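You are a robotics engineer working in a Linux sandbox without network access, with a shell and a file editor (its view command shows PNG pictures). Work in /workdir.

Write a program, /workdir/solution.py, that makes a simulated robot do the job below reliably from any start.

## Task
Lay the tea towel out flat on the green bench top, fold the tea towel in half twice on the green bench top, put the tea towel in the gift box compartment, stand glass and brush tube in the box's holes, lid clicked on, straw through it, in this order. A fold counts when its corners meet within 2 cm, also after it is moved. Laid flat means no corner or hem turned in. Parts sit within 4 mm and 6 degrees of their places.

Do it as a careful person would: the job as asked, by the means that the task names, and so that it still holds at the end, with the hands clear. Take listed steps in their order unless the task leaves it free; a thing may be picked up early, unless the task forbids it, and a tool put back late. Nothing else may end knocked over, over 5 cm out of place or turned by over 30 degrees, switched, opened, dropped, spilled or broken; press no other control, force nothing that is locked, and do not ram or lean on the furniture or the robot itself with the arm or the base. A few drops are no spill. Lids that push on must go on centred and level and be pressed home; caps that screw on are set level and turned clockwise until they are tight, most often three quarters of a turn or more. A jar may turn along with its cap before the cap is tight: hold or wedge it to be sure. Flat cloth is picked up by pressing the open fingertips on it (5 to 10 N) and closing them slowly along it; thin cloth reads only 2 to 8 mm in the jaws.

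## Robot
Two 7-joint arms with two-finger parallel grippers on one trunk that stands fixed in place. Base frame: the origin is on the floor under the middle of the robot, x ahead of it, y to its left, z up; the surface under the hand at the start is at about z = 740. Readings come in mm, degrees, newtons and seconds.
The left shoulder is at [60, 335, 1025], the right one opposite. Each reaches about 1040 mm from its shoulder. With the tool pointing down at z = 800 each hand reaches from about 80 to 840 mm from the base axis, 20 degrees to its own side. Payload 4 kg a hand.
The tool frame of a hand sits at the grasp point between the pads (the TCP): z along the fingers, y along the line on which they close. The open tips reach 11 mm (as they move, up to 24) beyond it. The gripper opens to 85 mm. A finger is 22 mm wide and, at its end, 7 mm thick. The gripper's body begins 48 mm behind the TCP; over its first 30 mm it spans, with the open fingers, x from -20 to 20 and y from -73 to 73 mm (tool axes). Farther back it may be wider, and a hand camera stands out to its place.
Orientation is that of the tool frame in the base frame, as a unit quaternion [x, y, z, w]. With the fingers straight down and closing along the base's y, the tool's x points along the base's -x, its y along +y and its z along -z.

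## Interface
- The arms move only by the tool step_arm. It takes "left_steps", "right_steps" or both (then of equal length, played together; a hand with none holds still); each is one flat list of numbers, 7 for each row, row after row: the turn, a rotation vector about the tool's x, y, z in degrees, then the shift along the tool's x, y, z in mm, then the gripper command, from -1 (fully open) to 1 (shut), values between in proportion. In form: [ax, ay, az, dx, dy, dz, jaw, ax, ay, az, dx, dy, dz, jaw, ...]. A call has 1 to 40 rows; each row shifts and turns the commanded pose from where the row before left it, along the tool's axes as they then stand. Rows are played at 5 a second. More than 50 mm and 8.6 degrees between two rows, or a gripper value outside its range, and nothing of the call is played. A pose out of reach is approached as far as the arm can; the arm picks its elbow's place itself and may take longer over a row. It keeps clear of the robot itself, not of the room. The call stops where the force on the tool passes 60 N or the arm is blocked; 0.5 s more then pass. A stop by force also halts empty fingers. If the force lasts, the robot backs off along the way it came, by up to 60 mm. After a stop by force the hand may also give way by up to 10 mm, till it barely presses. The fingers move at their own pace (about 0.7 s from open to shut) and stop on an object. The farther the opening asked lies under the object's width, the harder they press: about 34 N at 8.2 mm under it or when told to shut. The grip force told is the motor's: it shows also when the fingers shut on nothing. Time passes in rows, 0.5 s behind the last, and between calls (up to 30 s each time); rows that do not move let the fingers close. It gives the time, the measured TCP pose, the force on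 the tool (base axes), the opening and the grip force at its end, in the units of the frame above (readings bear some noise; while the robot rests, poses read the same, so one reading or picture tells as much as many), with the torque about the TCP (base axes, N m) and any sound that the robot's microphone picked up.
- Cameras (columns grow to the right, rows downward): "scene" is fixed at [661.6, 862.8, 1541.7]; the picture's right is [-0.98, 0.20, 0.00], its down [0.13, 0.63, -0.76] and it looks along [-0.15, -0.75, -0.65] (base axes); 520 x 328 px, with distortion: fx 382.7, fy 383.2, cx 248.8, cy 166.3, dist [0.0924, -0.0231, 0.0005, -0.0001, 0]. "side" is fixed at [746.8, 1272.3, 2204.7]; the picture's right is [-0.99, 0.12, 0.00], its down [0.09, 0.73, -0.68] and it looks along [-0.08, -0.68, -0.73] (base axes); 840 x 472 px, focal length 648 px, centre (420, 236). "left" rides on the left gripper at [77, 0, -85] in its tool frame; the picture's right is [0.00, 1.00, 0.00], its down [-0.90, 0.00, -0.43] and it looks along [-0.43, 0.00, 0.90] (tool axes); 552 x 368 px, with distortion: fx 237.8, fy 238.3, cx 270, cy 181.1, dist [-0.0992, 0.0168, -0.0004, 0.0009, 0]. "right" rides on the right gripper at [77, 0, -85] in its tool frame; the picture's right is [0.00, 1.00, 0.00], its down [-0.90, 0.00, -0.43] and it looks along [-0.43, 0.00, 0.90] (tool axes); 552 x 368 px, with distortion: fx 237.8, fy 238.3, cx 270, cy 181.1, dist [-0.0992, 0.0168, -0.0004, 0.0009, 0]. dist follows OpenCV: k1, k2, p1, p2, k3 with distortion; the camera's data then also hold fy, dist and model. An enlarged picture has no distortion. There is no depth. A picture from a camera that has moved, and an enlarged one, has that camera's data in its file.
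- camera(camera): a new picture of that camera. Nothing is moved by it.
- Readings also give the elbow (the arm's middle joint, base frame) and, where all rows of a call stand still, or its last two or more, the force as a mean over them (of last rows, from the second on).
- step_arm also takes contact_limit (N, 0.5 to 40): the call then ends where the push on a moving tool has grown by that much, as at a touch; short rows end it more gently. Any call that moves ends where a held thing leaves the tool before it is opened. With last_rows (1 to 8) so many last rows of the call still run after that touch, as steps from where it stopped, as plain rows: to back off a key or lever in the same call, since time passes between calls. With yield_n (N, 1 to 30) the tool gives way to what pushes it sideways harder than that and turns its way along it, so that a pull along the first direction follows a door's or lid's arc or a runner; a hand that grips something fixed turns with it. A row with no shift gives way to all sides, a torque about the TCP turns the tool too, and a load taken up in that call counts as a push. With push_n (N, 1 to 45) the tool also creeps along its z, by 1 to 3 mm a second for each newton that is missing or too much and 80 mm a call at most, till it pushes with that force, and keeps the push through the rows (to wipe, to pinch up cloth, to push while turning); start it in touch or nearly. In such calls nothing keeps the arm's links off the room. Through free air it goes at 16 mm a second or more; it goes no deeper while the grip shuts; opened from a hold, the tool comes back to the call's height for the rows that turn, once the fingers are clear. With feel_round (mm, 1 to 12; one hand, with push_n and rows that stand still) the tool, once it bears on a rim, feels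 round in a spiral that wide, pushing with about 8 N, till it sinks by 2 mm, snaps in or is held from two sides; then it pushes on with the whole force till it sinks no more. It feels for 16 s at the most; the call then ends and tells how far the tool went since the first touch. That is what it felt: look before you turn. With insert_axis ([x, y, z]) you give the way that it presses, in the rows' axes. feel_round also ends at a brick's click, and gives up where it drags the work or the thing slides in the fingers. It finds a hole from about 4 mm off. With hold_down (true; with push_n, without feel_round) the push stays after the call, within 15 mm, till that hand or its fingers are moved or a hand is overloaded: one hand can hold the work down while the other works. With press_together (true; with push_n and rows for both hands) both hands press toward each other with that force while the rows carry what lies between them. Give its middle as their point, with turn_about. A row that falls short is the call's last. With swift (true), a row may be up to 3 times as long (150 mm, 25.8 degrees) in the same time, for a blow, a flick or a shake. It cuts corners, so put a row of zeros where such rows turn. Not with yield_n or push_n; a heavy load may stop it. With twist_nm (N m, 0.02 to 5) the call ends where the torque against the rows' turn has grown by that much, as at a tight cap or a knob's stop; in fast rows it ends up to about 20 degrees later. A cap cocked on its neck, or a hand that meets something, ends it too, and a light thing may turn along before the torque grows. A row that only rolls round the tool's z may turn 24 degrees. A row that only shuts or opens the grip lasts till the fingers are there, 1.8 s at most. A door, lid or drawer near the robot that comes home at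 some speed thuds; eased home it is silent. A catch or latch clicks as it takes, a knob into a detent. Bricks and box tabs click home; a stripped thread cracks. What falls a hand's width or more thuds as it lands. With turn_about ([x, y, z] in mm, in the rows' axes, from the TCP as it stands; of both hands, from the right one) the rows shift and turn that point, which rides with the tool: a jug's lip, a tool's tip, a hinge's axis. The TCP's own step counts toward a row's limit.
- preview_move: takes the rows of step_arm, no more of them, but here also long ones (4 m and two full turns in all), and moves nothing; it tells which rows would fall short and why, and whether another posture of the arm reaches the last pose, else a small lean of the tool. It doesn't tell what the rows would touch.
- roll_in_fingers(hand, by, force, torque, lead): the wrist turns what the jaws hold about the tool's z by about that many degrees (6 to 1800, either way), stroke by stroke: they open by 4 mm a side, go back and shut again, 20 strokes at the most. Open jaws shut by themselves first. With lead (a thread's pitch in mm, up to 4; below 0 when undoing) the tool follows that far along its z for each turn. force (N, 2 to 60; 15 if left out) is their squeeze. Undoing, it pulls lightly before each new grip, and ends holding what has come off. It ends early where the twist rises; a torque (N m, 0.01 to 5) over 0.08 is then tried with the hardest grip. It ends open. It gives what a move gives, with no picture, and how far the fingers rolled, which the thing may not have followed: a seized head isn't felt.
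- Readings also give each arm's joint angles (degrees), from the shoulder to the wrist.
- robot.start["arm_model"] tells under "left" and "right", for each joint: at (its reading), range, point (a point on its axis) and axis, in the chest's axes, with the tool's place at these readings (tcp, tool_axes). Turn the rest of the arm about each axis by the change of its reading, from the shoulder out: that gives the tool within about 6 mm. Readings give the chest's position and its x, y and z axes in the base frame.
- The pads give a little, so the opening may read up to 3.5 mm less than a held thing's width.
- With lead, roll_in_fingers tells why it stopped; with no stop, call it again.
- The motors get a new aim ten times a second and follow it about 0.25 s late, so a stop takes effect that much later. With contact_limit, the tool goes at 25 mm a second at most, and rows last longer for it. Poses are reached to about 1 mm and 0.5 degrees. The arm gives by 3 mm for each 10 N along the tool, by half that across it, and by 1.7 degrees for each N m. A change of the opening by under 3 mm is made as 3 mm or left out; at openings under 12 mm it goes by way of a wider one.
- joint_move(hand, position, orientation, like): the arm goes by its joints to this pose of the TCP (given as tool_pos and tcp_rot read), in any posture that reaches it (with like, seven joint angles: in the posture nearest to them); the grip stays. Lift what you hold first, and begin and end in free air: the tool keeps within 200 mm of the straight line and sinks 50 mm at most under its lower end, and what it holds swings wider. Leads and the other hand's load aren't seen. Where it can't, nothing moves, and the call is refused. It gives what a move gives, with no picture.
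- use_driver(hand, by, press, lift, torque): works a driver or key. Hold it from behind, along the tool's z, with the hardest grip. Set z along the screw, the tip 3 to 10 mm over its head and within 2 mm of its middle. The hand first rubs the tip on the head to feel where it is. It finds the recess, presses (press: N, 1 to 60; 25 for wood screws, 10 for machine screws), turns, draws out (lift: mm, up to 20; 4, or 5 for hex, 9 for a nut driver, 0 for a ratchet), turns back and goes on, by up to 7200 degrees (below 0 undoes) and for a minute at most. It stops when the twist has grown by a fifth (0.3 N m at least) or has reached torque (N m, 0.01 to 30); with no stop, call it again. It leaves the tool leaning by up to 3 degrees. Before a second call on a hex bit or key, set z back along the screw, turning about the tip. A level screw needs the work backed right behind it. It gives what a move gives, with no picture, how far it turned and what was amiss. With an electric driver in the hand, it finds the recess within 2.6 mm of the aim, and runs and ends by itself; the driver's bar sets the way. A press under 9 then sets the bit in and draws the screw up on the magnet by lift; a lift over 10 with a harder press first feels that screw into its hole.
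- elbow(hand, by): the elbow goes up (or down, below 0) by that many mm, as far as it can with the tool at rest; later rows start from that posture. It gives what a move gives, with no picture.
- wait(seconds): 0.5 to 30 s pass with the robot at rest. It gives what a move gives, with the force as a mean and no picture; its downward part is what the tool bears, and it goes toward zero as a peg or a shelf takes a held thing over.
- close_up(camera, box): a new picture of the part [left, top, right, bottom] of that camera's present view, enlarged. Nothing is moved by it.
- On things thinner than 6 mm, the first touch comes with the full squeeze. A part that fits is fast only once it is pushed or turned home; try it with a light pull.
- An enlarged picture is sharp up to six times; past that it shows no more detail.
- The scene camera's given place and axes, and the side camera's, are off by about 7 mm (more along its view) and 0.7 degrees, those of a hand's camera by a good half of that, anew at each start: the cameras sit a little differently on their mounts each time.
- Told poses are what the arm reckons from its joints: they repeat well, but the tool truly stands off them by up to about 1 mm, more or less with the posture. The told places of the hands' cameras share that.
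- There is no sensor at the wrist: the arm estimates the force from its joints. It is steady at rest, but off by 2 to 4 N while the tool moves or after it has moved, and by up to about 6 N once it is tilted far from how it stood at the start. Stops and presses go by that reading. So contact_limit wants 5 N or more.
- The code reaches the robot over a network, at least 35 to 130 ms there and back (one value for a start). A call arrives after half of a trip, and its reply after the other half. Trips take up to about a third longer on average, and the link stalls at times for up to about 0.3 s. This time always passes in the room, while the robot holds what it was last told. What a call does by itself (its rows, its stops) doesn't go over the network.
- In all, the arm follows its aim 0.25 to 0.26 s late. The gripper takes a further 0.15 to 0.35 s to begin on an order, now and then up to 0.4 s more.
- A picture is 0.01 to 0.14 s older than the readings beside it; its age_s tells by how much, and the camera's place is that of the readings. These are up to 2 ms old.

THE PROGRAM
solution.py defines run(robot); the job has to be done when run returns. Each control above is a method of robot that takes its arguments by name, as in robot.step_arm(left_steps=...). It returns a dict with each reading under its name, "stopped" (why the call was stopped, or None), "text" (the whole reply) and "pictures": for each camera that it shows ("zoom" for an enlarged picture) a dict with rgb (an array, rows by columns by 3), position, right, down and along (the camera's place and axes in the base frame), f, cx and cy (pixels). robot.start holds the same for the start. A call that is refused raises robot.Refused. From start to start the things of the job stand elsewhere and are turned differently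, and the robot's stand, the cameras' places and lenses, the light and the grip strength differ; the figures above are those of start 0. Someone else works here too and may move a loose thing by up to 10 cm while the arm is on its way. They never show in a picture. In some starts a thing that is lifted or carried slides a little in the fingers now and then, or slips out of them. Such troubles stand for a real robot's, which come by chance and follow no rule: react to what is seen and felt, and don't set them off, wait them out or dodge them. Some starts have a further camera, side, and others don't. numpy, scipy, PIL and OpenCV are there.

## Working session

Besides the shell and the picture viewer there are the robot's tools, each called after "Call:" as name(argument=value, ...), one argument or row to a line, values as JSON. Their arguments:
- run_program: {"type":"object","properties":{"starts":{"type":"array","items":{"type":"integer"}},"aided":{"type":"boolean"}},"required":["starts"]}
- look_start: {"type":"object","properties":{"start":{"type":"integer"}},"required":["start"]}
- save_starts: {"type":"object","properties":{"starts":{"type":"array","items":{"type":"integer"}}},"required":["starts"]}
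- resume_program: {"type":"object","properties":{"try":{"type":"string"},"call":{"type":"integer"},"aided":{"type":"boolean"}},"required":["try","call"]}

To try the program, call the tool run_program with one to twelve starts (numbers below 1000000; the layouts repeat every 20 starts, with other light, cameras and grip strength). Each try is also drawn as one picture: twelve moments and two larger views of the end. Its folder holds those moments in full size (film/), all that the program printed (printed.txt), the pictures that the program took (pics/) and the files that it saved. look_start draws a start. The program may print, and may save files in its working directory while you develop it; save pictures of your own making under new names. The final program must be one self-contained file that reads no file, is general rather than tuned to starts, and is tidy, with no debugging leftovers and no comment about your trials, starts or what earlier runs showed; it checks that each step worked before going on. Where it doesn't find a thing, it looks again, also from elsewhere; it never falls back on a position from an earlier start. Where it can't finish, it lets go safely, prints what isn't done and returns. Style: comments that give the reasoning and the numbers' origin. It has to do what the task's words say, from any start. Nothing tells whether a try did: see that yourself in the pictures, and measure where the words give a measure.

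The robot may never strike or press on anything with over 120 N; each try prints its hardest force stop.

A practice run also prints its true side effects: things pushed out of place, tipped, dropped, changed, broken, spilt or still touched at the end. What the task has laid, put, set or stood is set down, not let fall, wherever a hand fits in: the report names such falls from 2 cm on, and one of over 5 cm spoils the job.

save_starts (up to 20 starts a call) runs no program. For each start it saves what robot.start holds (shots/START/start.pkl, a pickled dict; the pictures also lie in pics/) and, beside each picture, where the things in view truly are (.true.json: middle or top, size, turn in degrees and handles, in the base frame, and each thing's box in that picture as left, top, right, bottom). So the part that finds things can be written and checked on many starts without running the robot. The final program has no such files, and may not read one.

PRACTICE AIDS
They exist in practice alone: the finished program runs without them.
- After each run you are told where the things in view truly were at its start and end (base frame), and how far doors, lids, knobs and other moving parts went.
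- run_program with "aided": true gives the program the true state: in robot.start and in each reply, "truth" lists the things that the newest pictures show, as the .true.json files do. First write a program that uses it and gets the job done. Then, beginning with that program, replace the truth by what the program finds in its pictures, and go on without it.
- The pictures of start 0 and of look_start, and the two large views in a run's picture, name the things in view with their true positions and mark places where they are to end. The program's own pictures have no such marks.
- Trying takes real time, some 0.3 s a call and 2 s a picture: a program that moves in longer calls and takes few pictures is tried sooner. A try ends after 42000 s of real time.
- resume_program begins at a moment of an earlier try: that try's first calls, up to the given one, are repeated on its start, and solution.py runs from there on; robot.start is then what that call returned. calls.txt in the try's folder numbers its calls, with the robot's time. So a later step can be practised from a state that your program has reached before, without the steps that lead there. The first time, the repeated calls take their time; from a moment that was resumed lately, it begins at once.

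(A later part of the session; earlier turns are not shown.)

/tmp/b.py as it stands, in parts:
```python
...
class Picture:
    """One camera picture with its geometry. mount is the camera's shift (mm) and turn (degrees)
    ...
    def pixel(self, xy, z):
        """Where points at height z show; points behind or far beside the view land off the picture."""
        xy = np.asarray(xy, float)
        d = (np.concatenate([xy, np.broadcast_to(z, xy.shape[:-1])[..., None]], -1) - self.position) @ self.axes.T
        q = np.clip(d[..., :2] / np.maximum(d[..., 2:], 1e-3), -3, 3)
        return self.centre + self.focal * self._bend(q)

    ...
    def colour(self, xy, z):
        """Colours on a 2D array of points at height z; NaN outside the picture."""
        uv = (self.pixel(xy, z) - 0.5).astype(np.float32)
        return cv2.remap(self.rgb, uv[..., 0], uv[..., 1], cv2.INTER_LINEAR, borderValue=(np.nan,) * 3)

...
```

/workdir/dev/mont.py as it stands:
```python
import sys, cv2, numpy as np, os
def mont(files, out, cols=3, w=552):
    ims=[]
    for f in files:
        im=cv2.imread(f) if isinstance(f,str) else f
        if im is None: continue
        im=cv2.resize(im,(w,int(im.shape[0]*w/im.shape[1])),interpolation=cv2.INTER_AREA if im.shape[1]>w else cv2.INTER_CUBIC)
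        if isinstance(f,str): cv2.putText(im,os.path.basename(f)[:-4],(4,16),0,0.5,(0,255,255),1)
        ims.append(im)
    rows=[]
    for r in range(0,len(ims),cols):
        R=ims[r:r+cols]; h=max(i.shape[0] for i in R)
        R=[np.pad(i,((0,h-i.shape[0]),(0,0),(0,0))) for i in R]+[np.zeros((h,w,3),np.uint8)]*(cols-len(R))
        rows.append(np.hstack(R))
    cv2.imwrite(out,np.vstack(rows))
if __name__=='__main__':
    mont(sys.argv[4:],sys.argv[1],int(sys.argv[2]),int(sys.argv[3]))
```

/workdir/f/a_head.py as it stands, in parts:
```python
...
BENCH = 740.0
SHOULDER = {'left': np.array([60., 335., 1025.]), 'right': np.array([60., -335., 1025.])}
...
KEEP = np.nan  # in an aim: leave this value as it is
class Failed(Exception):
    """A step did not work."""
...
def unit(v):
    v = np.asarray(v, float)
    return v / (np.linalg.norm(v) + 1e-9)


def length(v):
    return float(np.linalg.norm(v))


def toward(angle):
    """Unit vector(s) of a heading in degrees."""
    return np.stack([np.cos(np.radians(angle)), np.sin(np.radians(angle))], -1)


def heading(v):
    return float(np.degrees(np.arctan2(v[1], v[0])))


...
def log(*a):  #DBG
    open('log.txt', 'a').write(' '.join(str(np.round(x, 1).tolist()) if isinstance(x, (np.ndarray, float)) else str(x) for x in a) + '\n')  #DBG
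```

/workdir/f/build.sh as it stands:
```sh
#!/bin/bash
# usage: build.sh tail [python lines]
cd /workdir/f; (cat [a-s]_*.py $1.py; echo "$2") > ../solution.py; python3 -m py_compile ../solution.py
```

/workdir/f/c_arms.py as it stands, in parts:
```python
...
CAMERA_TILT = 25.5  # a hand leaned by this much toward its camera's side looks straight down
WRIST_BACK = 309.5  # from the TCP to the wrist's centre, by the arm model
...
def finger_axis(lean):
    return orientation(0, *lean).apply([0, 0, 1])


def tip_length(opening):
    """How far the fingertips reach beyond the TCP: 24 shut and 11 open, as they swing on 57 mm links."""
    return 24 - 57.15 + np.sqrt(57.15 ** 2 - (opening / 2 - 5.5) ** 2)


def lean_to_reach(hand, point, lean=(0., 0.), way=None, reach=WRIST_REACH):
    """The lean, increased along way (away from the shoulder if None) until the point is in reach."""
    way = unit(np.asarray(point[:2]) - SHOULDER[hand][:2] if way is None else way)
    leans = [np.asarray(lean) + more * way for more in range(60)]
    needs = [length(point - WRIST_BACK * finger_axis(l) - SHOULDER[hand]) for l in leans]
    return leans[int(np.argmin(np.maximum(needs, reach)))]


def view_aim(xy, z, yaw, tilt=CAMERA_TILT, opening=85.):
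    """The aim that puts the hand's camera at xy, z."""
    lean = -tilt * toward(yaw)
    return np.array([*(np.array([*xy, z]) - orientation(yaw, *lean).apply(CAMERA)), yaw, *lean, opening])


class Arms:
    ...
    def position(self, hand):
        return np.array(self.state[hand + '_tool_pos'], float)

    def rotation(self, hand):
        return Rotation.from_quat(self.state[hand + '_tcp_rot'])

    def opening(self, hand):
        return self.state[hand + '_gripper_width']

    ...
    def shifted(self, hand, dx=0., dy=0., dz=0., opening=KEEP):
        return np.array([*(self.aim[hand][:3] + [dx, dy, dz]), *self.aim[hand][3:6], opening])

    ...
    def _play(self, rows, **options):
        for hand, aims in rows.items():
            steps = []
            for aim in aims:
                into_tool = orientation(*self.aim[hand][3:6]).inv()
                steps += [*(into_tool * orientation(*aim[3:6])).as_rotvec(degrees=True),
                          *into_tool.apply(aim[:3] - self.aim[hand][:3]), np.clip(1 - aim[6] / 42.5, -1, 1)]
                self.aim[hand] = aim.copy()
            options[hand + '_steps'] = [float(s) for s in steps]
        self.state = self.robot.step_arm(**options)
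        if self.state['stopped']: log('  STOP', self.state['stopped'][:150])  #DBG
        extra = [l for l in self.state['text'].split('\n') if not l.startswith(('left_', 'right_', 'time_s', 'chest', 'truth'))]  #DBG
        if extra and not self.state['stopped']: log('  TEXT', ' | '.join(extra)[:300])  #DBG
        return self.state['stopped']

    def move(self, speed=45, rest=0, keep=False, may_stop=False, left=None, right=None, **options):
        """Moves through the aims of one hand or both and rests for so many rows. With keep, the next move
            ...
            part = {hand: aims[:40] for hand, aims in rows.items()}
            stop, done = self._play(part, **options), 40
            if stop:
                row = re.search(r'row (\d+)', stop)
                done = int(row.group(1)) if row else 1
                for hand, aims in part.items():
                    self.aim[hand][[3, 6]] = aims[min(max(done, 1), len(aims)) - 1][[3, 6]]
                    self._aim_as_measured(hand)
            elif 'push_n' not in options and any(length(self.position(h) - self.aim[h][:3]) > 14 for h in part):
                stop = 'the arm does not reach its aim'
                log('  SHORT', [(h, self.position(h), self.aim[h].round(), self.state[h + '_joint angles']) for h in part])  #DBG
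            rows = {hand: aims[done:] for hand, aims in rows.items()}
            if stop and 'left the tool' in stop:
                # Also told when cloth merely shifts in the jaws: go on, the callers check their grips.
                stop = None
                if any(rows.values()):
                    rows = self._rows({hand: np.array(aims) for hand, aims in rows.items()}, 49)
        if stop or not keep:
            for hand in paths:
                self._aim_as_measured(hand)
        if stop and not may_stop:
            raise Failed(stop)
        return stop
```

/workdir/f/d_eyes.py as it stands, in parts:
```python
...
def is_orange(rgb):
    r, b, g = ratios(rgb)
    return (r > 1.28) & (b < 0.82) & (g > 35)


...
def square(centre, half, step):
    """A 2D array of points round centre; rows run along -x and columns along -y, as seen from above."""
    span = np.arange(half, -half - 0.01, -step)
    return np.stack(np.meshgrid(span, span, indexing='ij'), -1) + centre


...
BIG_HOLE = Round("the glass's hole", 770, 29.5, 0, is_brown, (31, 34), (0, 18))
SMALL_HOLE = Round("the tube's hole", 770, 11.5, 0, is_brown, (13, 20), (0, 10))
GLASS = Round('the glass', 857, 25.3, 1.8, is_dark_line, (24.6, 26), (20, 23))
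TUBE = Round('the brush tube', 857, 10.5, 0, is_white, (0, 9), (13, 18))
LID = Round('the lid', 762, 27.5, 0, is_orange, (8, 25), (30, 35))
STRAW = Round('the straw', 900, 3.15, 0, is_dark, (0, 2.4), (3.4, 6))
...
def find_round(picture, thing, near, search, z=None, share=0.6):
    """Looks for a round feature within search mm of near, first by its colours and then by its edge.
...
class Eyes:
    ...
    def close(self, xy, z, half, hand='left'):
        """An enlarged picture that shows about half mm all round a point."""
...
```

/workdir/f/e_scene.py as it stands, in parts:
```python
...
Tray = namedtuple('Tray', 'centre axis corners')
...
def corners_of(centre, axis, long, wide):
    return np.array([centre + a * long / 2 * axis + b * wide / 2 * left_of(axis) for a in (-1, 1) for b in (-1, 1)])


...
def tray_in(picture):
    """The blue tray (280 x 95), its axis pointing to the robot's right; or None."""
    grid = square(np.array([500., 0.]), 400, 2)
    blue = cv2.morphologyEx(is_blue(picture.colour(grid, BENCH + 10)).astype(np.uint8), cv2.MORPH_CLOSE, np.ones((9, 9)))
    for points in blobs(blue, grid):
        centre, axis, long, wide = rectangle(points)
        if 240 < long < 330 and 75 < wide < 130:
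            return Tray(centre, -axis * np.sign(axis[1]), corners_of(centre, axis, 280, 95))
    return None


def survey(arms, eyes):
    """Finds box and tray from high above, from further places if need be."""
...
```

View /workdir/v/m.png

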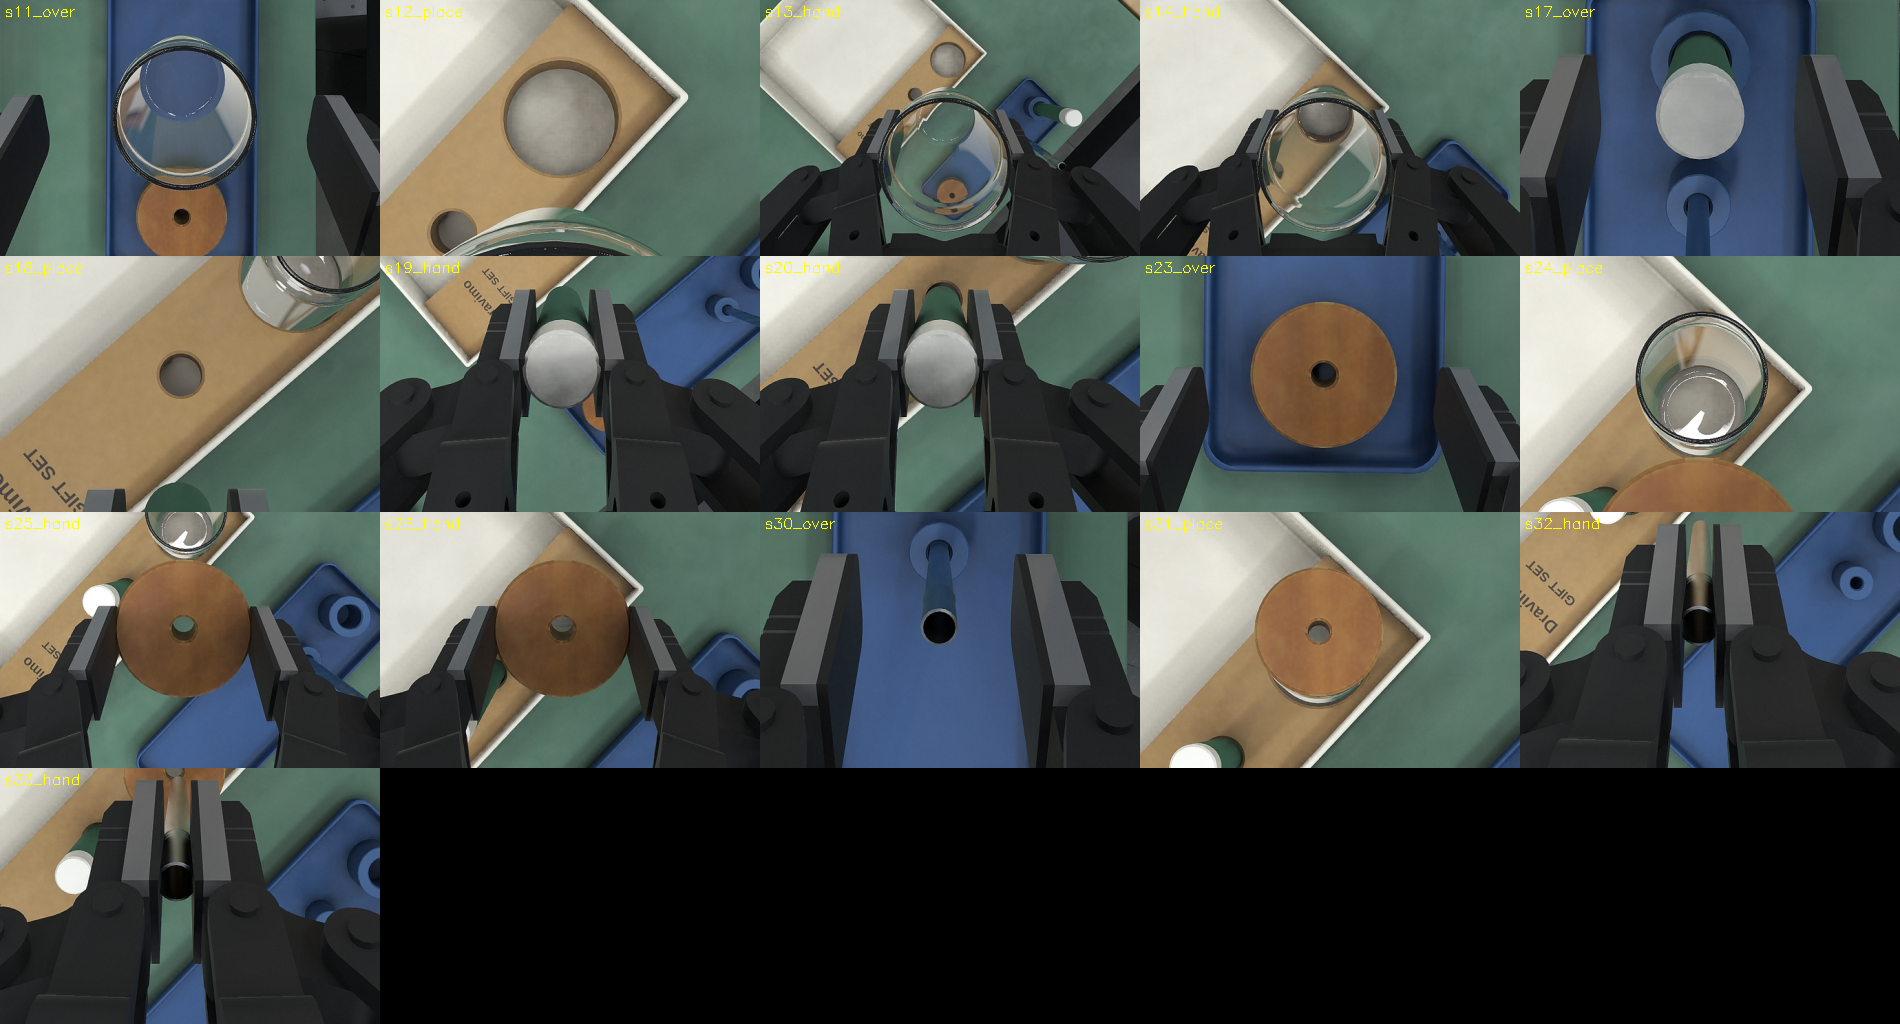

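```bash
cd /workdir; python3 - <<'E'
s=open('f/c_arms.py').read()
a=s.index("        if self.state['stopped']: log('  STOP'"); b=s.index("        return self.state['stopped']")
s=s[:a]+"""        if self.state['stopped'] and 'as much as was asked' not in self.state['stopped']: log('  STOP', self.state['stopped'][:150])  #DBG
        extra = [l for l in self.state['text'].split('\\n') if not l.startswith(('left_', 'right_', 'time_s', 'chest', 'truth', 'left joints', 'right joints', 'stopped in'))]  #DBG
        if extra: log('  TEXT', ' | '.join(extra)[:300], [k for k in self.state if not k.startswith(('left', 'right', 'chest', 'time', 'text', 'stopped', 'pictures', 'truth'))])  #DBG
"""+s[b:]
s=s.replace("elif 'push_n' not in options and any(","elif not options and any(")
s=s.replace("        if stop or not keep:\n","        if stop or not (keep or 'contact_limit' in options):\n")
open('f/c_arms.py','w').write(s)
s=open('f/e_scene.py').read()
s=s.replace('''    """The blue tray (280 x 95), its axis pointing to the robot's right; or None."""''','''    """The blue tray (280 x 95), its axis pointing away from the lid's end, else to the right; or None."""''')
s=s.replace("""            return Tray(centre, -axis * np.sign(axis[1]), corners_of(centre, axis, 280, 95))
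""","""            lid = [is_orange(picture.colour(square(centre + s * 100 * axis, 20, 2), LID.z)).mean() for s in (1, -1)]
            axis = axis * (np.sign(lid[1] - lid[0]) if max(lid) > 0.3 else -np.sign(axis[1]))
            return Tray(centre, axis, corners_of(centre, axis, 280, 95))
""")
open('f/e_scene.py','w').write(s)
E
cat > f/h_rigid.py <<'E'
# ---------------------------------------------------------------- glass, tube, lid and straw
# The left hand takes every part leaned by CAMERA_TILT. That adds 130 mm to its reach, and its camera
# looks straight down on the part in the jaws and on the place ahead. In the tray the fingers point
# from the lid's end to the tube's, which keeps the hand's body off the tall straw. The parts are
# round, so the hand may turn about the vertical on the way.

# top: the feature on its top; tall and wide: its size; home: its usual place along the tray. The
# jaws come with the opening gap and take it depth below its top, ahead mm beyond the TCP. Its foot
# is carried at the height travels, enters the feature place and comes to rest at the height rests.
Part = namedtuple('Part', 'top tall wide home gap depth ahead travels place rests')
FLOOR = BENCH + 4  # of the box
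GLASS_STANDING = GLASS._replace(z=FLOOR + 112)
LID_ON = LID._replace(z=GLASS_STANDING.z + 7.5)
GLASS_PART = Part(GLASS, 112, 56, -18, 80, 30, 0, 820, BIG_HOLE, FLOOR)  # taken under its shoulder
TUBE_PART = Part(TUBE, 112, 21, 108, 42, 16, 0, 915, SMALL_HOLE, FLOOR)  # travels over the straw
LID_PART = Part(LID, 17, 55, -100, 68, 3.5, 15.5, 885, GLASS_STANDING, GLASS_STANDING.z - 8)  # by the pads' ends
STRAW_PART = Part(STRAW, 155, 8, 52, 30, 7, 0, 893, LID_ON, FLOOR + 5)  # little of it stands out of the lid


def leaned(point, way, opening=KEEP):
    return np.array([*point, 180 + heading(way), *(CAMERA_TILT * way), opening])


def way_at(xy):
    """The way for the fingers to point at a place in the box: to the right as in the tray, which keeps the
    wrist from folding over the shoulder, and only as far outward as the reach at the straw's height asks."""
    outward = heading(xy - SHOULDER['left'][:2])
    for angle in np.linspace(min(outward, -80), outward, 20):
        if length([*xy, 1045] - WRIST_BACK * finger_axis(CAMERA_TILT * toward(angle)) - SHOULDER['left']) < 660:
            break
    return toward(angle)


def look_down(arms, eyes, thing, near, way):
    """Looks at a feature from close above; if it is not there, searches as far round as it may have been moved."""
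    low = max(thing.z + 165, 1030)
    for height, reach in ((low, 45), (1130, 150), (low, 45), (1200, 220), (low, 45)):
        aim = view_aim(near - 12 * way, height, 180 + heading(way), opening=KEEP)
        arms.move(left=[arms.shifted('left', dz=max(0, 940 - arms.aim['left'][2])), np.r_[aim[:2], max(aim[2], 940), aim[3:]], aim])
        CFG['tag'] = 'down'  #DBG
        sight = find_round(eyes.close(near, thing.z, reach + thing.radius), thing, near, reach)
        if sight and height == low:
            return sight
        near = sight.xy if sight else near
    raise Failed(thing.name + ' was not found')


def pick(arms, eyes, part, near, way):
    """Takes a part with the fingers pointing along way and lifts it straight out. Gives the aim it was taken at."""
    for _ in range(4):
        near = look_down(arms, eyes, part.top, near, way).xy
        grip = leaned([*near, part.top.z - part.depth] - part.ahead * finger_axis(CAMERA_TILT * way), way, part.gap)
        over = grip + [0, 0, part.depth + 32, 0, 0, 0, 0]
        arms.move(left=over, speed=30)
        CFG['tag'] = 'over'  #DBG
        sight = find_round(eyes.close(near, part.top.z, 20 + part.top.radius), part.top, near, 4, share=0.45)
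        log('pick', part.top.name, near, sight and np.r_[sight.xy - near, sight.z], [t['centre'][:2] for n, t in eyes.fresh.items() if n.split()[-1] == part.top.name.split()[-1]])  #DBG
        if not sight or length(sight.xy - near) > 3:
            continue  # moved since the look
        if not arms.move(left=grip, speed=8, contact_limit=10, may_stop=True):
            arms.move(left=arms.shifted('left', opening=0), rest=2)
            log('  grip', arms.opening('left'), arms.state['left_grasp_force'], arms.force('left'), [int(q) for q in arms.state['left_joint angles']])  #DBG
            if abs(arms.opening('left') - part.wide + 1) < 3.5:
                lift = part.travels - (part.top.z - part.tall)
                arms.move(left=[arms.shifted('left', dz=30), arms.shifted('left', dz=lift)], speed=[12, 35])
                return grip
        arms.move(left=[arms.shifted('left', opening=part.gap), over], speed=20)
    raise Failed(part.top.name + ' could not be gripped')


def foot_in_hand(arms, eyes, part):
    """Where the middle of the held part's foot is, from the TCP."""
    if arms.opening('left') < part.wide - 6:
        raise Failed(part.top.name + ' slipped out of the fingers')
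    tcp = arms.position('left')
    top = tcp + part.ahead * finger_axis(arms.aim['left'][4:6]) + [0, 0, part.depth]
    CFG['tag'] = 'hand'  #DBG
    if part is STRAW_PART: eyes.close(top[:2], top[2], 40); log('  straw', [(np.array(t['centre']) - top + [0, 0, part.tall / 2], t['tilt']) for n, t in eyes.fresh.items() if n.split()[-1] == 'straw'])  #DBG
    if part is not STRAW_PART:  # its dark bore does not show between the dark fingers
        picture = eyes.close(top[:2], top[2], 22 + part.top.radius)
        for z in top[2] - np.array([0, 5, 10, 16]):
            sight = find_round(picture, part.top, top[:2], 12, z, share=0.4)
            if sight:
                seen = np.array([*picture.place(picture.pixel(sight.xy, z), sight.z), sight.z])
                log('  in hand', seen - top, 'w', arms.opening('left'), [(np.round(np.array(t['centre']) - top + [0, 0, part.tall / 2], 1).tolist(), t['tilt']) for n, t in eyes.fresh.items() if n.split()[-1] == part.top.name.split()[-1]])  #DBG
                # This look is good to 3 mm and the grip to 1 mm: so it counts only if the part has slid.
                top = seen if length(seen - top) > 4 else top
                break
        else: log('  in hand: not seen')  #DBG
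    return top - [0, 0, part.tall] - tcp


def lower(arms, z, foot):
    """Lowers the held part until it touches or its foot is at height z; gives the foot's height."""
    arms.move(left=arms.shifted('left', dz=z - foot[2] - arms.aim['left'][2]), speed=5, contact_limit=8, may_stop=True)
    log('  lowered', arms.position('left') + foot, 'to', z, arms.force('left'))  #DBG
    return arms.position('left')[2] + foot[2]


def set_in(arms, eyes, part, near):
    """Carries the held part to its place and lowers it in until it rests. Gives the place, or None if the
    part does not go in; it is then still held, at its travelling height."""
    place = part.place
    for attempt in range(3):
        way = way_at(near)
        height = part.travels + part.tall - part.depth
        for search in (25, 150):
            # From this far back the held part does not hide the place.
            arms.move(left=leaned([*(near - (42 + place.radius) * way), height], way), speed=35)
            CFG['tag'] = 'place'  #DBG
            sight = find_round(eyes.close(near, place.z, search + place.radius), place, near, search, share=0.5)
            if sight:
                break
            height += 50
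        if not sight:
            return None
        log('set', part.top.name, sight.xy, 'moved', sight.xy - near, 'z', sight.z, [int(q) for q in arms.state['left_joint angles']])  #DBG
        moved, near = length(sight.xy - near), sight.xy
        if moved > 25:
            continue  # look at it squarely first
        foot = foot_in_hand(arms, eyes, part)
        at = lambda z: leaned([*near, z] - foot, way)
        arms.move(left=[at(part.travels), at(place.z + 20)], speed=30)
        foot = foot_in_hand(arms, eyes, part)
        arms.move(left=at(place.z + 16), speed=10)
        entered = (place.z + part.rests) / 2
        if lower(arms, part.rests - 4, foot) > entered:
            down = arms.rotation('left').inv().apply([0, 0, -1]).tolist()
            arms.move(left=arms.shifted('left'), rest=2, push_n=10, feel_round=4 + 3 * attempt, insert_axis=down, may_stop=True)
            log('  felt', arms.position('left') + foot - [*near, 0], arms.force('left'))  #DBG
            if lower(arms, part.rests - 4, foot) > entered:
                arms.move(left=arms.shifted('left', dz=part.travels - place.z), speed=20)
                continue
        arms.move(left=[arms.shifted('left', opening=part.gap), arms.shifted('left', dz=part.depth + 45)], speed=15)
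        return near
    return None


def stand(arms, eyes, part, tray, near):
    """Takes a part from the tray to its place, checks it there and gives where it stands."""
    grip = pick(arms, eyes, part, tray.centre + part.home * tray.axis, tray.axis)
    lifted = arms.aim['left'].copy()
    place = set_in(arms, eyes, part, near)
    if place is None:
        arms.move(left=[lifted, np.r_[grip[:2], grip[2] + 40, lifted[3:]]], speed=30)
        arms.move(left=np.r_[grip[:6], 0], speed=5, contact_limit=8, may_stop=True)
        arms.move(left=[arms.shifted('left', opening=part.gap), arms.shifted('left', dz=120)], speed=20)
        raise Failed(part.top.name + ' did not go into its place and was put back')
    sight = look_down(arms, eyes, part.top._replace(z=part.rests + part.tall), place, way_at(place))
    log('CHECK', part.top.name, sight.xy - place, sight.z, [(t['centre'], t['tilt']) for n, t in eyes.fresh.items() if n.split()[-1] == part.top.name.split()[-1]])  #DBG
    return sight.xy


def press_lid(arms, eyes, xy):
    """Presses the lid with both fingertips, one on each side of its bore, until it clicks."""
    way = unit(xy - SHOULDER['left'][:2])
    lean = lean_to_reach('left', np.array([*xy, LID_ON.z + 50]), reach=690)
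    # If the hand leans, the tips' lowest edges go on the lid's diameter, so that it is pressed level.
    sine = np.sin(np.radians(length(lean)))
    edge = tip_length(26) * finger_axis(lean) - (10 * np.array([*way, sine]) if sine > 0.02 else 0)
    at = lambda z: [*([*xy, z] - edge), 180 + heading(way), *lean, 26]
    arms.move(left=[at(LID_ON.z + 45), at(LID_ON.z + 14)], speed=25)
    arms.move(left=at(LID_ON.z - 5), speed=3, contact_limit=6, may_stop=True)
    log('  touch', arms.position('left') + edge - [*xy, 0], arms.force('left'), lean)  #DBG
    down = arms.rotation('left').inv().apply([0, 0, -1]).tolist()
    for force in (15, 25, 35, 45):
        arms.move(left=arms.shifted('left'), rest=8, push_n=force, insert_axis=down, may_stop=True)
        log('  press', force, arms.position('left') + edge - [*xy, 0], arms.force('left'))  #DBG
        if 'click' in arms.state['text']:
            break
    arms.move(left=at(LID_ON.z + 50), speed=20)
    s = look_down(arms, eyes, LID_ON, xy, way_at(xy)); log('CHECK lid', s.xy - xy, s.z, eyes.fresh.get('dark gift lid', {}).get('foot_top_z'))  #DBG


def stand_parts(arms, eyes):
    box, tray = survey(arms, eyes)
    glass = stand(arms, eyes, GLASS_PART, tray, box.big)
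    stand(arms, eyes, TUBE_PART, tray, box.small)
    glass = stand(arms, eyes, LID_PART, tray, glass)
    press_lid(arms, eyes, glass)
    stand(arms, eyes, STRAW_PART, tray, glass)


E
f/build.sh t_rigid
```

```text
(no output)
```

Call:
run_program(
  starts=[111,119,122,133],
  aided=true,
)

```text
start 111: the program ran to its end; ended at 150 s after 101 calls; force stops 0; side effects: none; picture: runs/021_start111/film.png
truly, at the start (base frame, mm): tea towel middle [402.0, 439.0, 764.0], its own corners [[496.0, 541.0, 749.0], [497.0, 487.0, 749.0], [367.0, 382.0, 820.0], [454.0, 518.0, 778.0]], 20% lying open; green bench top top [630.0, 230.0, 740.0], turned 90.0 degrees; gift box compartment top [594.0, 78.0, 744.0], turned 114.0 degrees; gift box middle [609.0, 45.0, 760.0], turned 114.0 degrees; gift glass middle [300.0, -78.0, 801.0], turned 92.0 degrees; short steel straw middle [302.0, -148.0, 822.0], turned 92.0 degrees; green brush tube middle [305.0, -204.0, 801.0], turned 92.0 degrees; dark gift lid middle [297.0, 4.0, 753.0], turned 92.0 degrees; narrow parts tray middle [300.0, -96.0, 754.0], turned -88.0 degrees
truly, at the end (base frame, mm): tea towel middle [402.0, 439.0, 764.0], its own corners [[496.0, 541.0, 749.0], [497.0, 487.0, 749.0], [367.0, 382.0, 820.0], [454.0, 518.0, 778.0]], 20% lying open; green bench top top [630.0, 230.0, 740.0], turned 90.0 degrees; gift box compartment top [595.0, 78.0, 744.0], turned 114.0 degrees; gift box middle [609.0, 45.0, 760.0], turned 114.0 degrees; gift glass middle [741.0, -16.0, 800.0], turned 154.0 degrees; short steel straw middle [741.0, -17.0, 826.0], turned 153.0 degrees; green brush tube middle [669.0, -49.0, 800.0], turned 140.0 degrees; dark gift lid middle [741.0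, -16.0, 857.0], turned 155.0 degrees; narrow parts tray middle [300.0, -96.0, 754.0], turned -88.0 degrees

start 119: the program ran to its end; ended at 54 s after 41 calls; force stops 0; side effects: none; picture: runs/021_start119/film.png
truly, at the start (base frame, mm): tea towel middle [481.0, 544.0, 763.0], its own corners [[607.0, 624.0, 750.0], [598.0, 544.0, 741.0], [359.0, 498.0, 741.0], [539.0, 574.0, 787.0]], 24% lying open; green bench top top [630.0, 330.0, 740.0], turned 90.0 degrees; gift box compartment top [578.0, 47.0, 744.0], turned -87.0 degrees; gift box middle [576.0, 83.0, 760.0], turned -87.0 degrees; gift glass middle [304.0, 44.0, 801.0], turned 87.0 degrees; short steel straw middle [301.0, -26.0, 822.0], turned 87.0 degrees; green brush tube middle [298.0, -82.0, 801.0], turned 87.0 degrees; dark gift lid middle [309.0, 126.0, 753.0], turned 87.0 degrees; narrow parts tray middle [304.0, 26.0, 754.0], turned -93.0 degrees
truly, at the end (base frame, mm): tea towel middle [481.0, 544.0, 763.0], its own corners [[607.0, 624.0, 750.0], [598.0, 544.0, 741.0], [359.0, 498.0, 741.0], [539.0, 574.0, 787.0]], 24% lying open; green bench top top [630.0, 330.0, 740.0], turned 90.0 degrees; gift box compartment top [578.0, 47.0, 744.0], turned -87.0 degrees; gift box middle [576.0, 83.0, 760.0], turned -87.0 degrees; gift glass middle [477.0, 189.0, 800.0], turned 93.0 degrees; short steel straw middle [301.0, -26.0, 822.0], turned 87.0 degrees; green brush tube middle [298.0, -82.0, 801.0], turned 87.0 degrees; dark gift lid middle [309.0, 126.0, 753.0], turned 87.0 degrees; narrow parts tray middle [304.0, 26.0, 754.0], turned -93.0 degrees

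start 122: the program ran to its end; ended at 135 s after 95 calls; force stops 0; side effects: none; picture: runs/021_start122/film.png
truly, at the start (base frame, mm): tea towel middle [441.0, 440.0, 765.0], its own corners [[537.0, 543.0, 748.0], [520.0, 448.0, 742.0], [348.0, 357.0, 741.0], [417.0, 487.0, 788.0]], 19% lying open; green bench top top [630.0, 280.0, 740.0], turned 90.0 degrees; gift box compartment top [649.0, 101.0, 744.0], turned 43.0 degrees; gift box middle [623.0, 77.0, 760.0], turned 43.0 degrees; gift glass middle [305.0, 35.0, 801.0], turned 87.0 degrees; short steel straw middle [301.0, -35.0, 822.0], turned 87.0 degrees; green brush tube middle [298.0, -91.0, 801.0], turned 87.0 degrees; dark gift lid middle [309.0, 117.0, 753.0], turned 87.0 degrees; narrow parts tray middle [304.0, 17.0, 754.0], turned -93.0 degrees
truly, at the end (base frame, mm): tea towel middle [441.0, 440.0, 765.0], its own corners [[537.0, 543.0, 748.0], [520.0, 448.0, 742.0], [348.0, 357.0, 741.0], [417.0, 487.0, 788.0]], 19% lying open; green bench top top [630.0, 280.0, 740.0], turned 90.0 degrees; gift box compartment top [650.0, 100.0, 744.0], turned 43.0 degrees; gift box middle [624.0, 76.0, 760.0], turned 43.0 degrees; gift glass middle [609.0, -69.0, 800.0], turned 103.0 degrees; short steel straw middle [609.0, -68.0, 826.0], turned 101.0 degrees; green brush tube middle [554.0, -11.0, 800.0], turned 100.0 degrees; dark gift lid middle [610.0, -69.0, 857.0], turned 102.0 degrees; narrow parts tray middle [304.0, 17.0, 754.0], turned -93.0 degrees

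start 133: the program ran to its end; ended at 143 s after 103 calls; force stops 0; side effects: none; picture: runs/021_start133/film.png
truly, at the start (base frame, mm): tea towel middle [399.0, 420.0, 763.0], its own corners [[456.0, 535.0, 741.0], [484.0, 442.0, 741.0], [306.0, 312.0, 742.0], [442.0, 476.0, 784.0]], 22% lying open; green bench top top [630.0, 280.0, 740.0], turned 90.0 degrees; gift box compartment top [566.0, 19.0, 744.0], turned -104.0 degrees; gift box middle [575.0, 54.0, 760.0], turned -104.0 degrees; gift glass middle [313.0, 25.0, 801.0], turned 92.0 degrees; short steel straw middle [315.0, -45.0, 822.0], turned 92.0 degrees; green brush tube middle [316.0, -101.0, 801.0], turned 92.0 degrees; dark gift lid middle [311.0, 107.0, 753.0], turned 92.0 degrees; narrow parts tray middle [314.0, 7.0, 754.0], turned -88.0 degrees
truly, at the end (base frame, mm): tea towel middle [399.0, 420.0, 763.0], its own corners [[456.0, 535.0, 741.0], [484.0, 442.0, 741.0], [306.0, 312.0, 742.0], [442.0, 476.0, 784.0]], 22% lying open; green bench top top [630.0, 280.0, 740.0], turned 90.0 degrees; gift box compartment top [567.0, 17.0, 744.0], turned -105.0 degrees; gift box middle [576.0, 52.0, 760.0], turned -105.0 degrees; gift glass middle [513.0, 182.0, 800.0], turned 100.0 degrees; short steel straw middle [513.0, 183.0, 826.0], turned 97.0 degrees; green brush tube middle [590.0, 162.0, 800.0], turned 100.0 degrees; dark gift lid middle [513.0, 182.0, 857.0], turned 97.0 degrees; narrow parts tray middle [313.0, 7.0, 754.0], turned -88.0 degrees
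```

```bash
cd /workdir; for d in runs/021_*; do echo == $d; cut -c1-230 $d/log.txt | grep -v "^survey"; done
```

```text
== runs/021_start111
calib left [-1.29, -2.65, -11.96, 0.22, 0.1, 0.08] 9 rms 0.2 [[-0.4, -1.1], [-0.0, -1.0], [-0.5, -0.9]]
pick the glass [299.3, -78.6] [-0.3, -0.1, 855.9] [[300.0, -78.0]]
  grip 56.1 25.5 [-0.4, 0.3, 0.8] [29, 34, -27, 120, -1, 7, 38]
set the glass [740.6, -17.1] moved [0.2, -1.1] z 765.7 [28, 42, 3, 76, -4, 35, 3]
  in hand [-1.0, -1.2, 0.3] w 56.1 [([-0.7, 0.9, 0.5], 1)]
  in hand [-1.6, -1.2, -0.4] w 56.1 [([-1.3, 0.7, -1.0], 0)]
  lowered [739.9, -16.3, 744.1] to 740.0 [0.4, -0.3, 3.9]
CHECK the glass [-0.3, 0.8] 855.6 [([740.0, -15.0, 800.0], 0)]
pick the brush tube [304.5, -204.8] [-0.4, -0.1, 857.0] [[304.0, -204.0]]
  grip 20.4 25.3 [-1.0, -0.4, -0.6] [45, 40, -20, 99, 3, 19, 26]
set the brush tube [667.9, -49.1] moved [-0.0, -0.1] z 759.9 [26, 33, -4, 73, -2, 48, 11]
  in hand [-1.2, 0.7, -2.0] w 20.4 [([-1.3, 2.3, -1.6], 0)]
  in hand [-0.9, -1.3, 0.5] w 20.4 [([-0.9, 0.8, -1.1], 0)]
  lowered [668.9, -49.4, 744.9] to 740.0 [-1.6, 0.8, 5.3]
CHECK the brush tube [-0.3, -0.3] 855.6 [([668.0, -48.0, 800.0], 0)]
pick the lid [296.8, 3.2] [-0.1, -0.2, 762.3] [[297.0, 4.0]]
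  grip 54.8 25.6 [-1.0, -0.3, -0.7] [14, 42, -32, 133, -13, -8, 64]
set the lid [740.7, -16.6] moved [0.4, -0.3] z 856.5 [31, 43, 8, 76, -10, 35, 8]
  in hand [-1.2, -0.6, 0.1] w 54.8 [([-0.9, 0.8, 1.2], 0)]
  in hand [-1.2, -0.8, 0.5] w 54.8 [([-1.6, 0.7, 1.1], 0)]
  lowered [740.6, -17.1, 847.5] to 844.0 [-0.6, 0.4, 3.5]
  TEXT heard: snap ['heard']
CHECK the lid [-0.8, -0.4] 864.4 [([740.0, -16.0, 857.0], 0)]
  touch [0.2, -0.6, 865.6] [-0.6, 0.4, -0.1] [16.9, -8.7]
  press 15 [2.0, -1.4, 865.5] [-3.0, 1.7, 14.8]
  press 25 [3.7, -2.2, 865.8] [-4.6, 1.2, 23.6]
  STOP stopped in row 9 (left hand): the arm was blocked; the commanded pose is now the measured one
  TEXT stops so far: 1 ['stops so far']
  press 35 [6.1, -3.5, 865.5] [-0.9, 0.2, 0.8]
  STOP stopped in row 9 (left hand): the arm was blocked; the commanded pose is now the measured one
  TEXT stops so far: 2 ['stops so far']
  press 45 [17.3, -8.6, 866.1] [-1.3, 0.5, 0.0]
  TEXT stops so far: 2 ['stops so far']
  TEXT stops so far: 2 ['stops so far']
CHECK lid [0.7, -0.8] 864.9 [848.0, 865.0]
  TEXT stops so far: 2 ['stops so far']
  TEXT stops so far: 2 ['stops so far']
pick the straw [302.5, -148.7] [-0.7, 0.1, 911.5] [[302.0, -148.0]]
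  TEXT stops so far: 2 ['stops so far']
  TEXT stops so far: 2 ['stops so far']
  grip 8.0 25.6 [-0.4, 0.1, 0.1] [40, 30, -20, 106, -7, 23, 37]
  TEXT stops so far: 2 ['stops so far']
  TEXT stops so far: 2 ['stops so far']
set the straw [740.5, -17.7] moved [0.6, -0.7] z 862.3 [28, 36, 4, 62, -3, 56, 2]
  straw [(array([-0.8,  1.4,  0.3]), 0)]
  TEXT stops so far: 2 ['stops so far']
  straw [(array([-1. ,  0.4,  0.6]), 0)]
  TEXT stops so far: 2 ['stops so far']
  TEXT stops so far: 2 ['stops so far']
  lowered [741.8, -17.8, 748.5] to 745.0 [-1.3, 1.2, 3.8]
  TEXT stops so far: 2 ['stops so far']
  TEXT stops so far: 2 ['stops so far']
  TEXT stops so far: 2 ['stops so far']
  TEXT stops so far: 2 ['stops so far']
  TEXT stops so far: 2 ['stops so far']
  TEXT stops so far: 2 ['stops so far']
LOST Traceback (most recent call last):
  File "solution.py", line 697, in run
    stand_parts(arms, eyes)
    ~~~~~~~~~~~^^^^^^^^^^^^
  File "solution.py", line 689, in stand_parts
    stand(arms, eyes, STRAW_PART, tray, glass)
    ~~~~~^^^^^^^^^^^^^^^^^^^^^^^^^^^^^^^^^^^^^
  File "solution.py", line 657, in stand
    sight = look_down(arms, eyes, part.top._replace(z=part.rests + part.tall), place, way_at(place))
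  File "solution.py", line 553, in look_down
    raise Failed(thing.name + ' was not found')
<run_path>.Failed: the straw was not found

== runs/021_start119
calib left [2.26, 1.55, -2.91, 0.31, 0.01, -0.03] 9 rms 0.2 [[-1.1, 0.8], [0.1, 0.0], [-0.1, 0.5]]
pick the glass [304.5, 44.6] [-0.6, 1.1, 857.8] [[304.0, 44.0]]
  grip 56.0 25.7 [-0.8, 0.1, 0.8] [-3, 36, -48, 132, 33, 8, 25]
set the glass [476.4, 189.3] moved [1.0, 0.4] z 767.2 [-54, 46, -72, 111, 28, 45, 52]
  in hand [-0.9, 1.2, 0.8] w 56.0 [([-0.4, -0.2, -0.9], 0)]
  in hand [-0.8, 0.2, 1.0] w 55.7 [([0.2, -1.3, -1.7], 0)]
  lowered [476.3, 189.2, 745.9] to 740.0 [-2.0, 0.7, 1.0]
LOST Traceback (most recent call last):
  File "solution.py", line 697, in run
    stand_parts(arms, eyes)
    ~~~~~~~~~~~^^^^^^^^^^^^
  File "solution.py", line 685, in stand_parts
    glass = stand(arms, eyes, GLASS_PART, tray, box.big)
  File "solution.py", line 657, in stand
    sight = look_down(arms, eyes, part.top._replace(z=part.rests + part.tall), place, way_at(place))
  File "solution.py", line 553, in look_down
    raise Failed(thing.name + ' was not found')
<run_path>.Failed: the glass was not found

== runs/021_start122
calib left [1.36, -1.17, -3.52, 0.31, -0.03, 0.01] 9 rms 0.3 [[-0.7, 0.2], [-0.3, 1.2], [-1.2, 0.7]]
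pick the glass [304.1, 36.0] [-0.0, -0.1, 856.1] [[305.0, 35.0]]
  grip 55.9 35.5 [0.2, -0.6, -2.3] [0, 35, -45, 131, 25, 7, 32]
set the glass [607.2, -67.8] moved [1.0, -1.6] z 765.7 [-4, 50, -48, 80, 21, 45, 38]
  in hand [1.3, 0.2, -0.3] w 55.9 [([2.0, -0.1, 0.0], 1)]
  in hand [0.4, -0.3, -0.5] w 55.9 [([0.2, -0.4, -0.1], 0)]
  lowered [607.4, -67.8, 744.1] to 740.0 [0.3, 0.9, 4.3]
CHECK the glass [0.5, 0.2] 855.8 [([608.0, -68.0, 800.0], 0)]
pick the brush tube [297.6, -90.1] [-0.0, -0.5, 856.9] [[298.0, -91.0]]
  grip 20.4 35.8 [1.1, -0.4, -1.0] [21, 37, -39, 117, 24, 13, 18]
set the brush tube [552.2, -8.8] moved [0.2, -0.6] z 758.7 [-13, 38, -57, 82, 15, 56, 41]
  in hand [-0.6, 2.2, -5.5] w 20.4 [([1.1, -0.4, 0.4], 0)]
  in hand [-0.5, 2.8, -6.9] w 20.4 [([1.2, -0.3, 0.0], 0)]
  lowered [552.4, -8.3, 762.4] to 740.0 [0.7, 0.5, -0.1]
  STOP stopped in row 3 (left hand): it sank and bears again, or is held from two sides; the commanded pose is now the measured one
  TEXT the left tool went since the first touch: [-0.6, 1.5, -25.0] ['the left tool went since the first touch']
  felt [-0.2, 1.9, 737.1] [1.0, 0.9, 0.4]
  lowered [551.9, -7.0, 740.6] to 740.0 [1.5, -0.2, -1.7]
CHECK the brush tube [-0.2, -0.7] 854.6 [([553.0, -10.0, 800.0], 0)]
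pick the lid [308.4, 117.3] [-0.2, -0.4, 760.8] [[309.0, 117.0]]
  grip 54.7 35.6 [0.6, -0.7, -1.1] [-10, 42, -35, 139, 23, -3, 53]
set the lid [607.7, -67.8] moved [0.0, -0.2] z 855.8 [-1, 49, -45, 79, 18, 45, 40]
  in hand [-0.0, -0.0, -1.4] w 54.7 [([0.5, -0.4, 0.6], 1)]
  in hand [-0.1, 0.3, -1.1] w 54.7 [([0.5, -0.2, -0.2], 0)]
  lowered [608.2, -68.2, 847.8] to 844.0 [-1.1, 1.2, 4.2]
  TEXT heard: snap ['heard']
CHECK the lid [0.2, -0.4] 864.3 [([609.0, -68.0, 857.0], 0)]
  touch [0.9, -0.4, 865.4] [0.6, 0.4, 0.3] [3.2, -2.4]
  press 15 [1.2, -0.7, 865.2] [0.9, 1.3, 14.8]
  press 25 [1.7, -1.3, 865.2] [-1.8, 3.1, 24.5]
  press 35 [2.4, -1.9, 865.1] [-4.1, 4.7, 34.3]
  press 45 [3.0, -2.9, 865.1] [-5.7, 5.4, 44.8]
  STOP stopped in row 3 (left hand): the held thing left the tool; the commanded pose is now the measured one
CHECK lid [1.0, -1.1] 864.1 [848.0, 865.0]
pick the straw [300.7, -34.4] [-0.2, 0.3, 906.3] [[301.0, -35.0]]
  grip 8.0 35.2 [0.9, -2.2, -0.3] [6, 28, -49, 120, 9, 20, 36]
set the straw [608.4, -69.0] moved [0.5, -0.8] z 868.8 [0, 40, -45, 65, 10, 64, 41]
  straw [(array([0.4, 0.3, 0.1]), 0)]
  straw [(array([ 0.5, -0.8, -0.3]), 0)]
  lowered [609.0, -68.2, 749.3] to 745.0 [0.4, -1.2, 1.0]
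CHECK the straw [-0.4, 0.3] 908.4 [([609.0, -68.0, 826.0], 0)]
DONE 135.4 real 455
== runs/021_start133
calib left [2.69, -0.39, 5.42, 0.26, -0.31, -0.0] 9 rms 0.3 [[-1.3, -1.3], [0.5, -1.1], [-0.6, -0.9]]
pick the glass [312.3, 24.6] [0.2, -0.0, 856.2] [[313.0, 25.0]]
  grip 56.0 38.8 [-1.2, -1.8, 0.1] [4, 34, -41, 131, 23, 5, 28]
set the glass [510.0, 183.1] moved [1.8, 2.3] z 765.9 [-47, 45, -65, 105, 22, 45, 58]
  in hand [0.5, 0.2, 1.1] w 56.0 [([0.8, 0.6, -0.1], 0)]
  in hand [0.7, -0.2, 1.5] w 56.0 [([1.2, 0.5, 0.5], 0)]
  lowered [510.4, 182.6, 744.2] to 740.0 [-0.4, -0.5, 1.0]
CHECK the glass [0.5, 0.0] 856.8 [([511.0, 184.0, 800.0], 0)]
pick the brush tube [316.2, -101.8] [-0.2, -0.1, 856.6] [[316.0, -101.0]]
  grip 20.3 38.4 [0.1, -0.5, 1.5] [24, 37, -36, 114, 26, 14, 13]
set the brush tube [587.4, 162.8] moved [2.2, 1.4] z 761.7 [-34, 41, -61, 80, 13, 64, 59]
  in hand [0.4, 2.5, -5.6] w 20.3 [([1.0, 1.5, 0.1], 0)]
  in hand [-0.4, 2.9, -6.5] w 20.3 [([0.7, 0.6, -0.3], 0)]
  lowered [587.0, 163.8, 762.4] to 740.0 [-0.5, 0.2, 0.2]
  STOP stopped in row 3 (left hand): it sank and bears again, or is held from two sides; the commanded pose is now the measured one
  TEXT the left tool went since the first touch: [0.4, 0.4, -24.1] ['the left tool went since the first touch']
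  felt [0.6, 1.5, 738.1] [-0.1, -1.7, 1.3]
  lowered [587.9, 164.4, 740.0] to 740.0 [-0.1, -1.7, 0.0]
CHECK the brush tube [0.9, -1.8] 855.2 [([589.0, 162.0, 800.0], 0)]
pick the lid [309.9, 106.0] [0.3, 0.1, 761.5] [[311.0, 107.0]]
  grip 54.8 38.9 [-0.2, -1.9, 0.0] [-5, 41, -33, 141, 17, -7, 51]
set the lid [511.6, 181.7] moved [1.1, -1.4] z 857.0 [-44, 43, -60, 105, 17, 43, 63]
  in hand [0.0, 0.0, -0.3] w 54.8 [([0.3, 1.2, -0.0], 0)]
  in hand [0.4, 0.5, -0.5] w 54.8 [([0.9, 1.5, -0.7], 0)]
  lowered [512.2, 181.6, 848.7] to 844.0 [-1.1, -0.4, 1.3]
CHECK the lid [-0.2, -0.7] 865.0 [([512.0, 182.0, 857.0], 0)]
  TEXT heard: snap ['heard']
  touch [-0.0, -0.3, 865.4] [0.3, 0.1, 2.0] [0.0, 0.0]
  press 15 [0.2, -0.6, 865.2] [-1.1, 0.9, 15.1]
  press 25 [1.3, -1.3, 865.0] [-3.8, 1.1, 24.4]
  press 35 [0.8, -3.7, 864.6] [-6.2, 0.8, 35.5]
  press 45 [1.2, -3.8, 864.6] [-8.3, 1.1, 44.9]
  STOP stopped in row 3 (left hand): the held thing left the tool; the commanded pose is now the measured one
CHECK lid [1.5, -0.3] 864.7 [848.0, 865.0]
pick the straw [314.5, -45.7] [-0.2, 0.6, 909.7] [[315.0, -45.0]]
  grip 7.5 38.7 [-1.0, -0.2, 0.9] [10, 28, -45, 119, 11, 19, 29]
set the straw [512.6, 180.4] moved [1.1, -0.7] z 864.7 [-45, 27, -58, 91, 0, 65, 72]
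  straw [(array([0.1, 1.4, 0.3]), 0)]
  straw [(array([-0.1,  1. , -0.7]), 0)]
  lowered [512.0, 181.3, 749.2] to 745.0 [-0.7, -2.0, 1.5]
LOST Traceback (most recent call last):
  File "solution.py", line 697, in run
    stand_parts(arms, eyes)
    ~~~~~~~~~~~^^^^^^^^^^^^
  File "solution.py", line 689, in stand_parts
    stand(arms, eyes, STRAW_PART, tray, glass)
    ~~~~~^^^^^^^^^^^^^^^^^^^^^^^^^^^^^^^^^^^^^
  File "solution.py", line 657, in stand
    sight = look_down(arms, eyes, part.top._replace(z=part.rests + part.tall), place, way_at(place))
  File "solution.py", line 553, in look_down
    raise Failed(thing.name + ' was not found')
<run_path>.Failed: the straw was not found
```

```bash
cd /workdir; python3 dev/mont.py v/m.png 4 440 $(ls runs/021_start119/s*_down.png | sed -n 2,3p) $(ls runs/021_start111/s*_down.png | tail -5 | head -2) $(ls runs/021_start133/s*_down.png | tail -5 | head -2) $(ls runs/021_start122/s*_down.png | tail -1)  $(ls runs/021_start122/s*_hand.png | sed -n 3p) 2>&1
cat > dev/lp.py <<'E'
import pickle,sys,glob
exec(''.join(open(f).read() for f in sorted(glob.glob('/workdir/f/[a-s]_*.py'))))
np.set_printoptions(suppress=True,precision=1,linewidth=200)
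log=print
def load(f):
    d=pickle.load(open(f[:-4]+'.pkl','rb')); d['data']['rgb']=cv2.imread(f[:-4]+'.png')[...,::-1]
    return Picture(d['data'],d['mount'],d['gain']),d
E
python3 - <<'E'
exec(open('/workdir/dev/lp.py').read())
CFG['verbose']=1
P,d=load(sorted(glob.glob('/workdir/runs/021_start119/s*_down.png'))[1]); print(find_round(P,GLASS_STANDING,np.array([476,189.]),45))
for s,c in ((111,[741,-17.]),(133,[513,183.])):
    P,d=load(sorted(glob.glob(f'/workdir/runs/021_start{s}/s*_down.png'))[-5]); print(find_round(P,STRAW._replace(z=904),np.array(c),45))
E
```

```text
    round the glass match 0.63 [476.8 189.8] [476.6 189.6] seen 0.61 r 24.95
Sight(xy=array([476.6, 189.6]), z=np.float64(853.5400294150766), pixels=array([[195.6, 163.5],
       [194.9, 179.9],
       [195.4, 185.4],
       [200.5, 201.1],
       [209.3, 215. ],
       [217.2, 222.6],
       [252.1, 237.5],
       [257.6, 237.5],
       [263.1, 237.2],
       [268.5, 236.4],
       [273.9, 235.3],
       [279.1, 233.6],
       [284.3, 231.7],
       [289.3, 229.3],
       [294. , 226.4],
       [298.3, 223. ],
       [302.5, 219.4],
       [309.4, 210.8],
       [312.6, 206.3],
       [314.9, 201.3],
       [317. , 196.2],
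       [318.7, 190.9],
       [319.8, 185.5],
       [320.5, 180.1],
       [320.5, 174.6],
       [318.6, 158.3],
       [316.8, 153.1],
       [314.8, 148. ],
       [312.3, 143.1],
       [309.3, 138.5],
       [302.3, 130.1],
       [298.2, 126.5],
       [293.9, 123.1],
       [284.4, 117.5],
       [279.3, 115.4],
       [274.2, 113.4],
       [268.7, 112.4],
       [263.3, 111.6],
       [257.8, 111.2],
       [252.3, 111.6],
       [246.8, 112.5],
       [213.2, 129.9],
       [209.4, 133.9],
       [196.7, 158.1]]))
    round the straw match 0.61 [701.2 -32.8] [700.1 -34.2] seen 0.42 r 3.62
    round the straw match 0.58 [718.8  15.2] [719.8  16.9] seen 0.43 r 3.94
    round the straw match 0.45 [700.8 -23.6] [700.3 -24.2] seen 0.33 r 3.1
None
    round the straw match 0.74 [548.  176.4] [552.3 175. ] seen 0.71 r 6.83
    round the straw match 0.73 [528.  218.8] [528.1 220.3] seen 0.44 r 2.57
    round the straw match 0.67 [484.4 214.8] [485.3 213. ] seen 0.44 r 2.58
None
```

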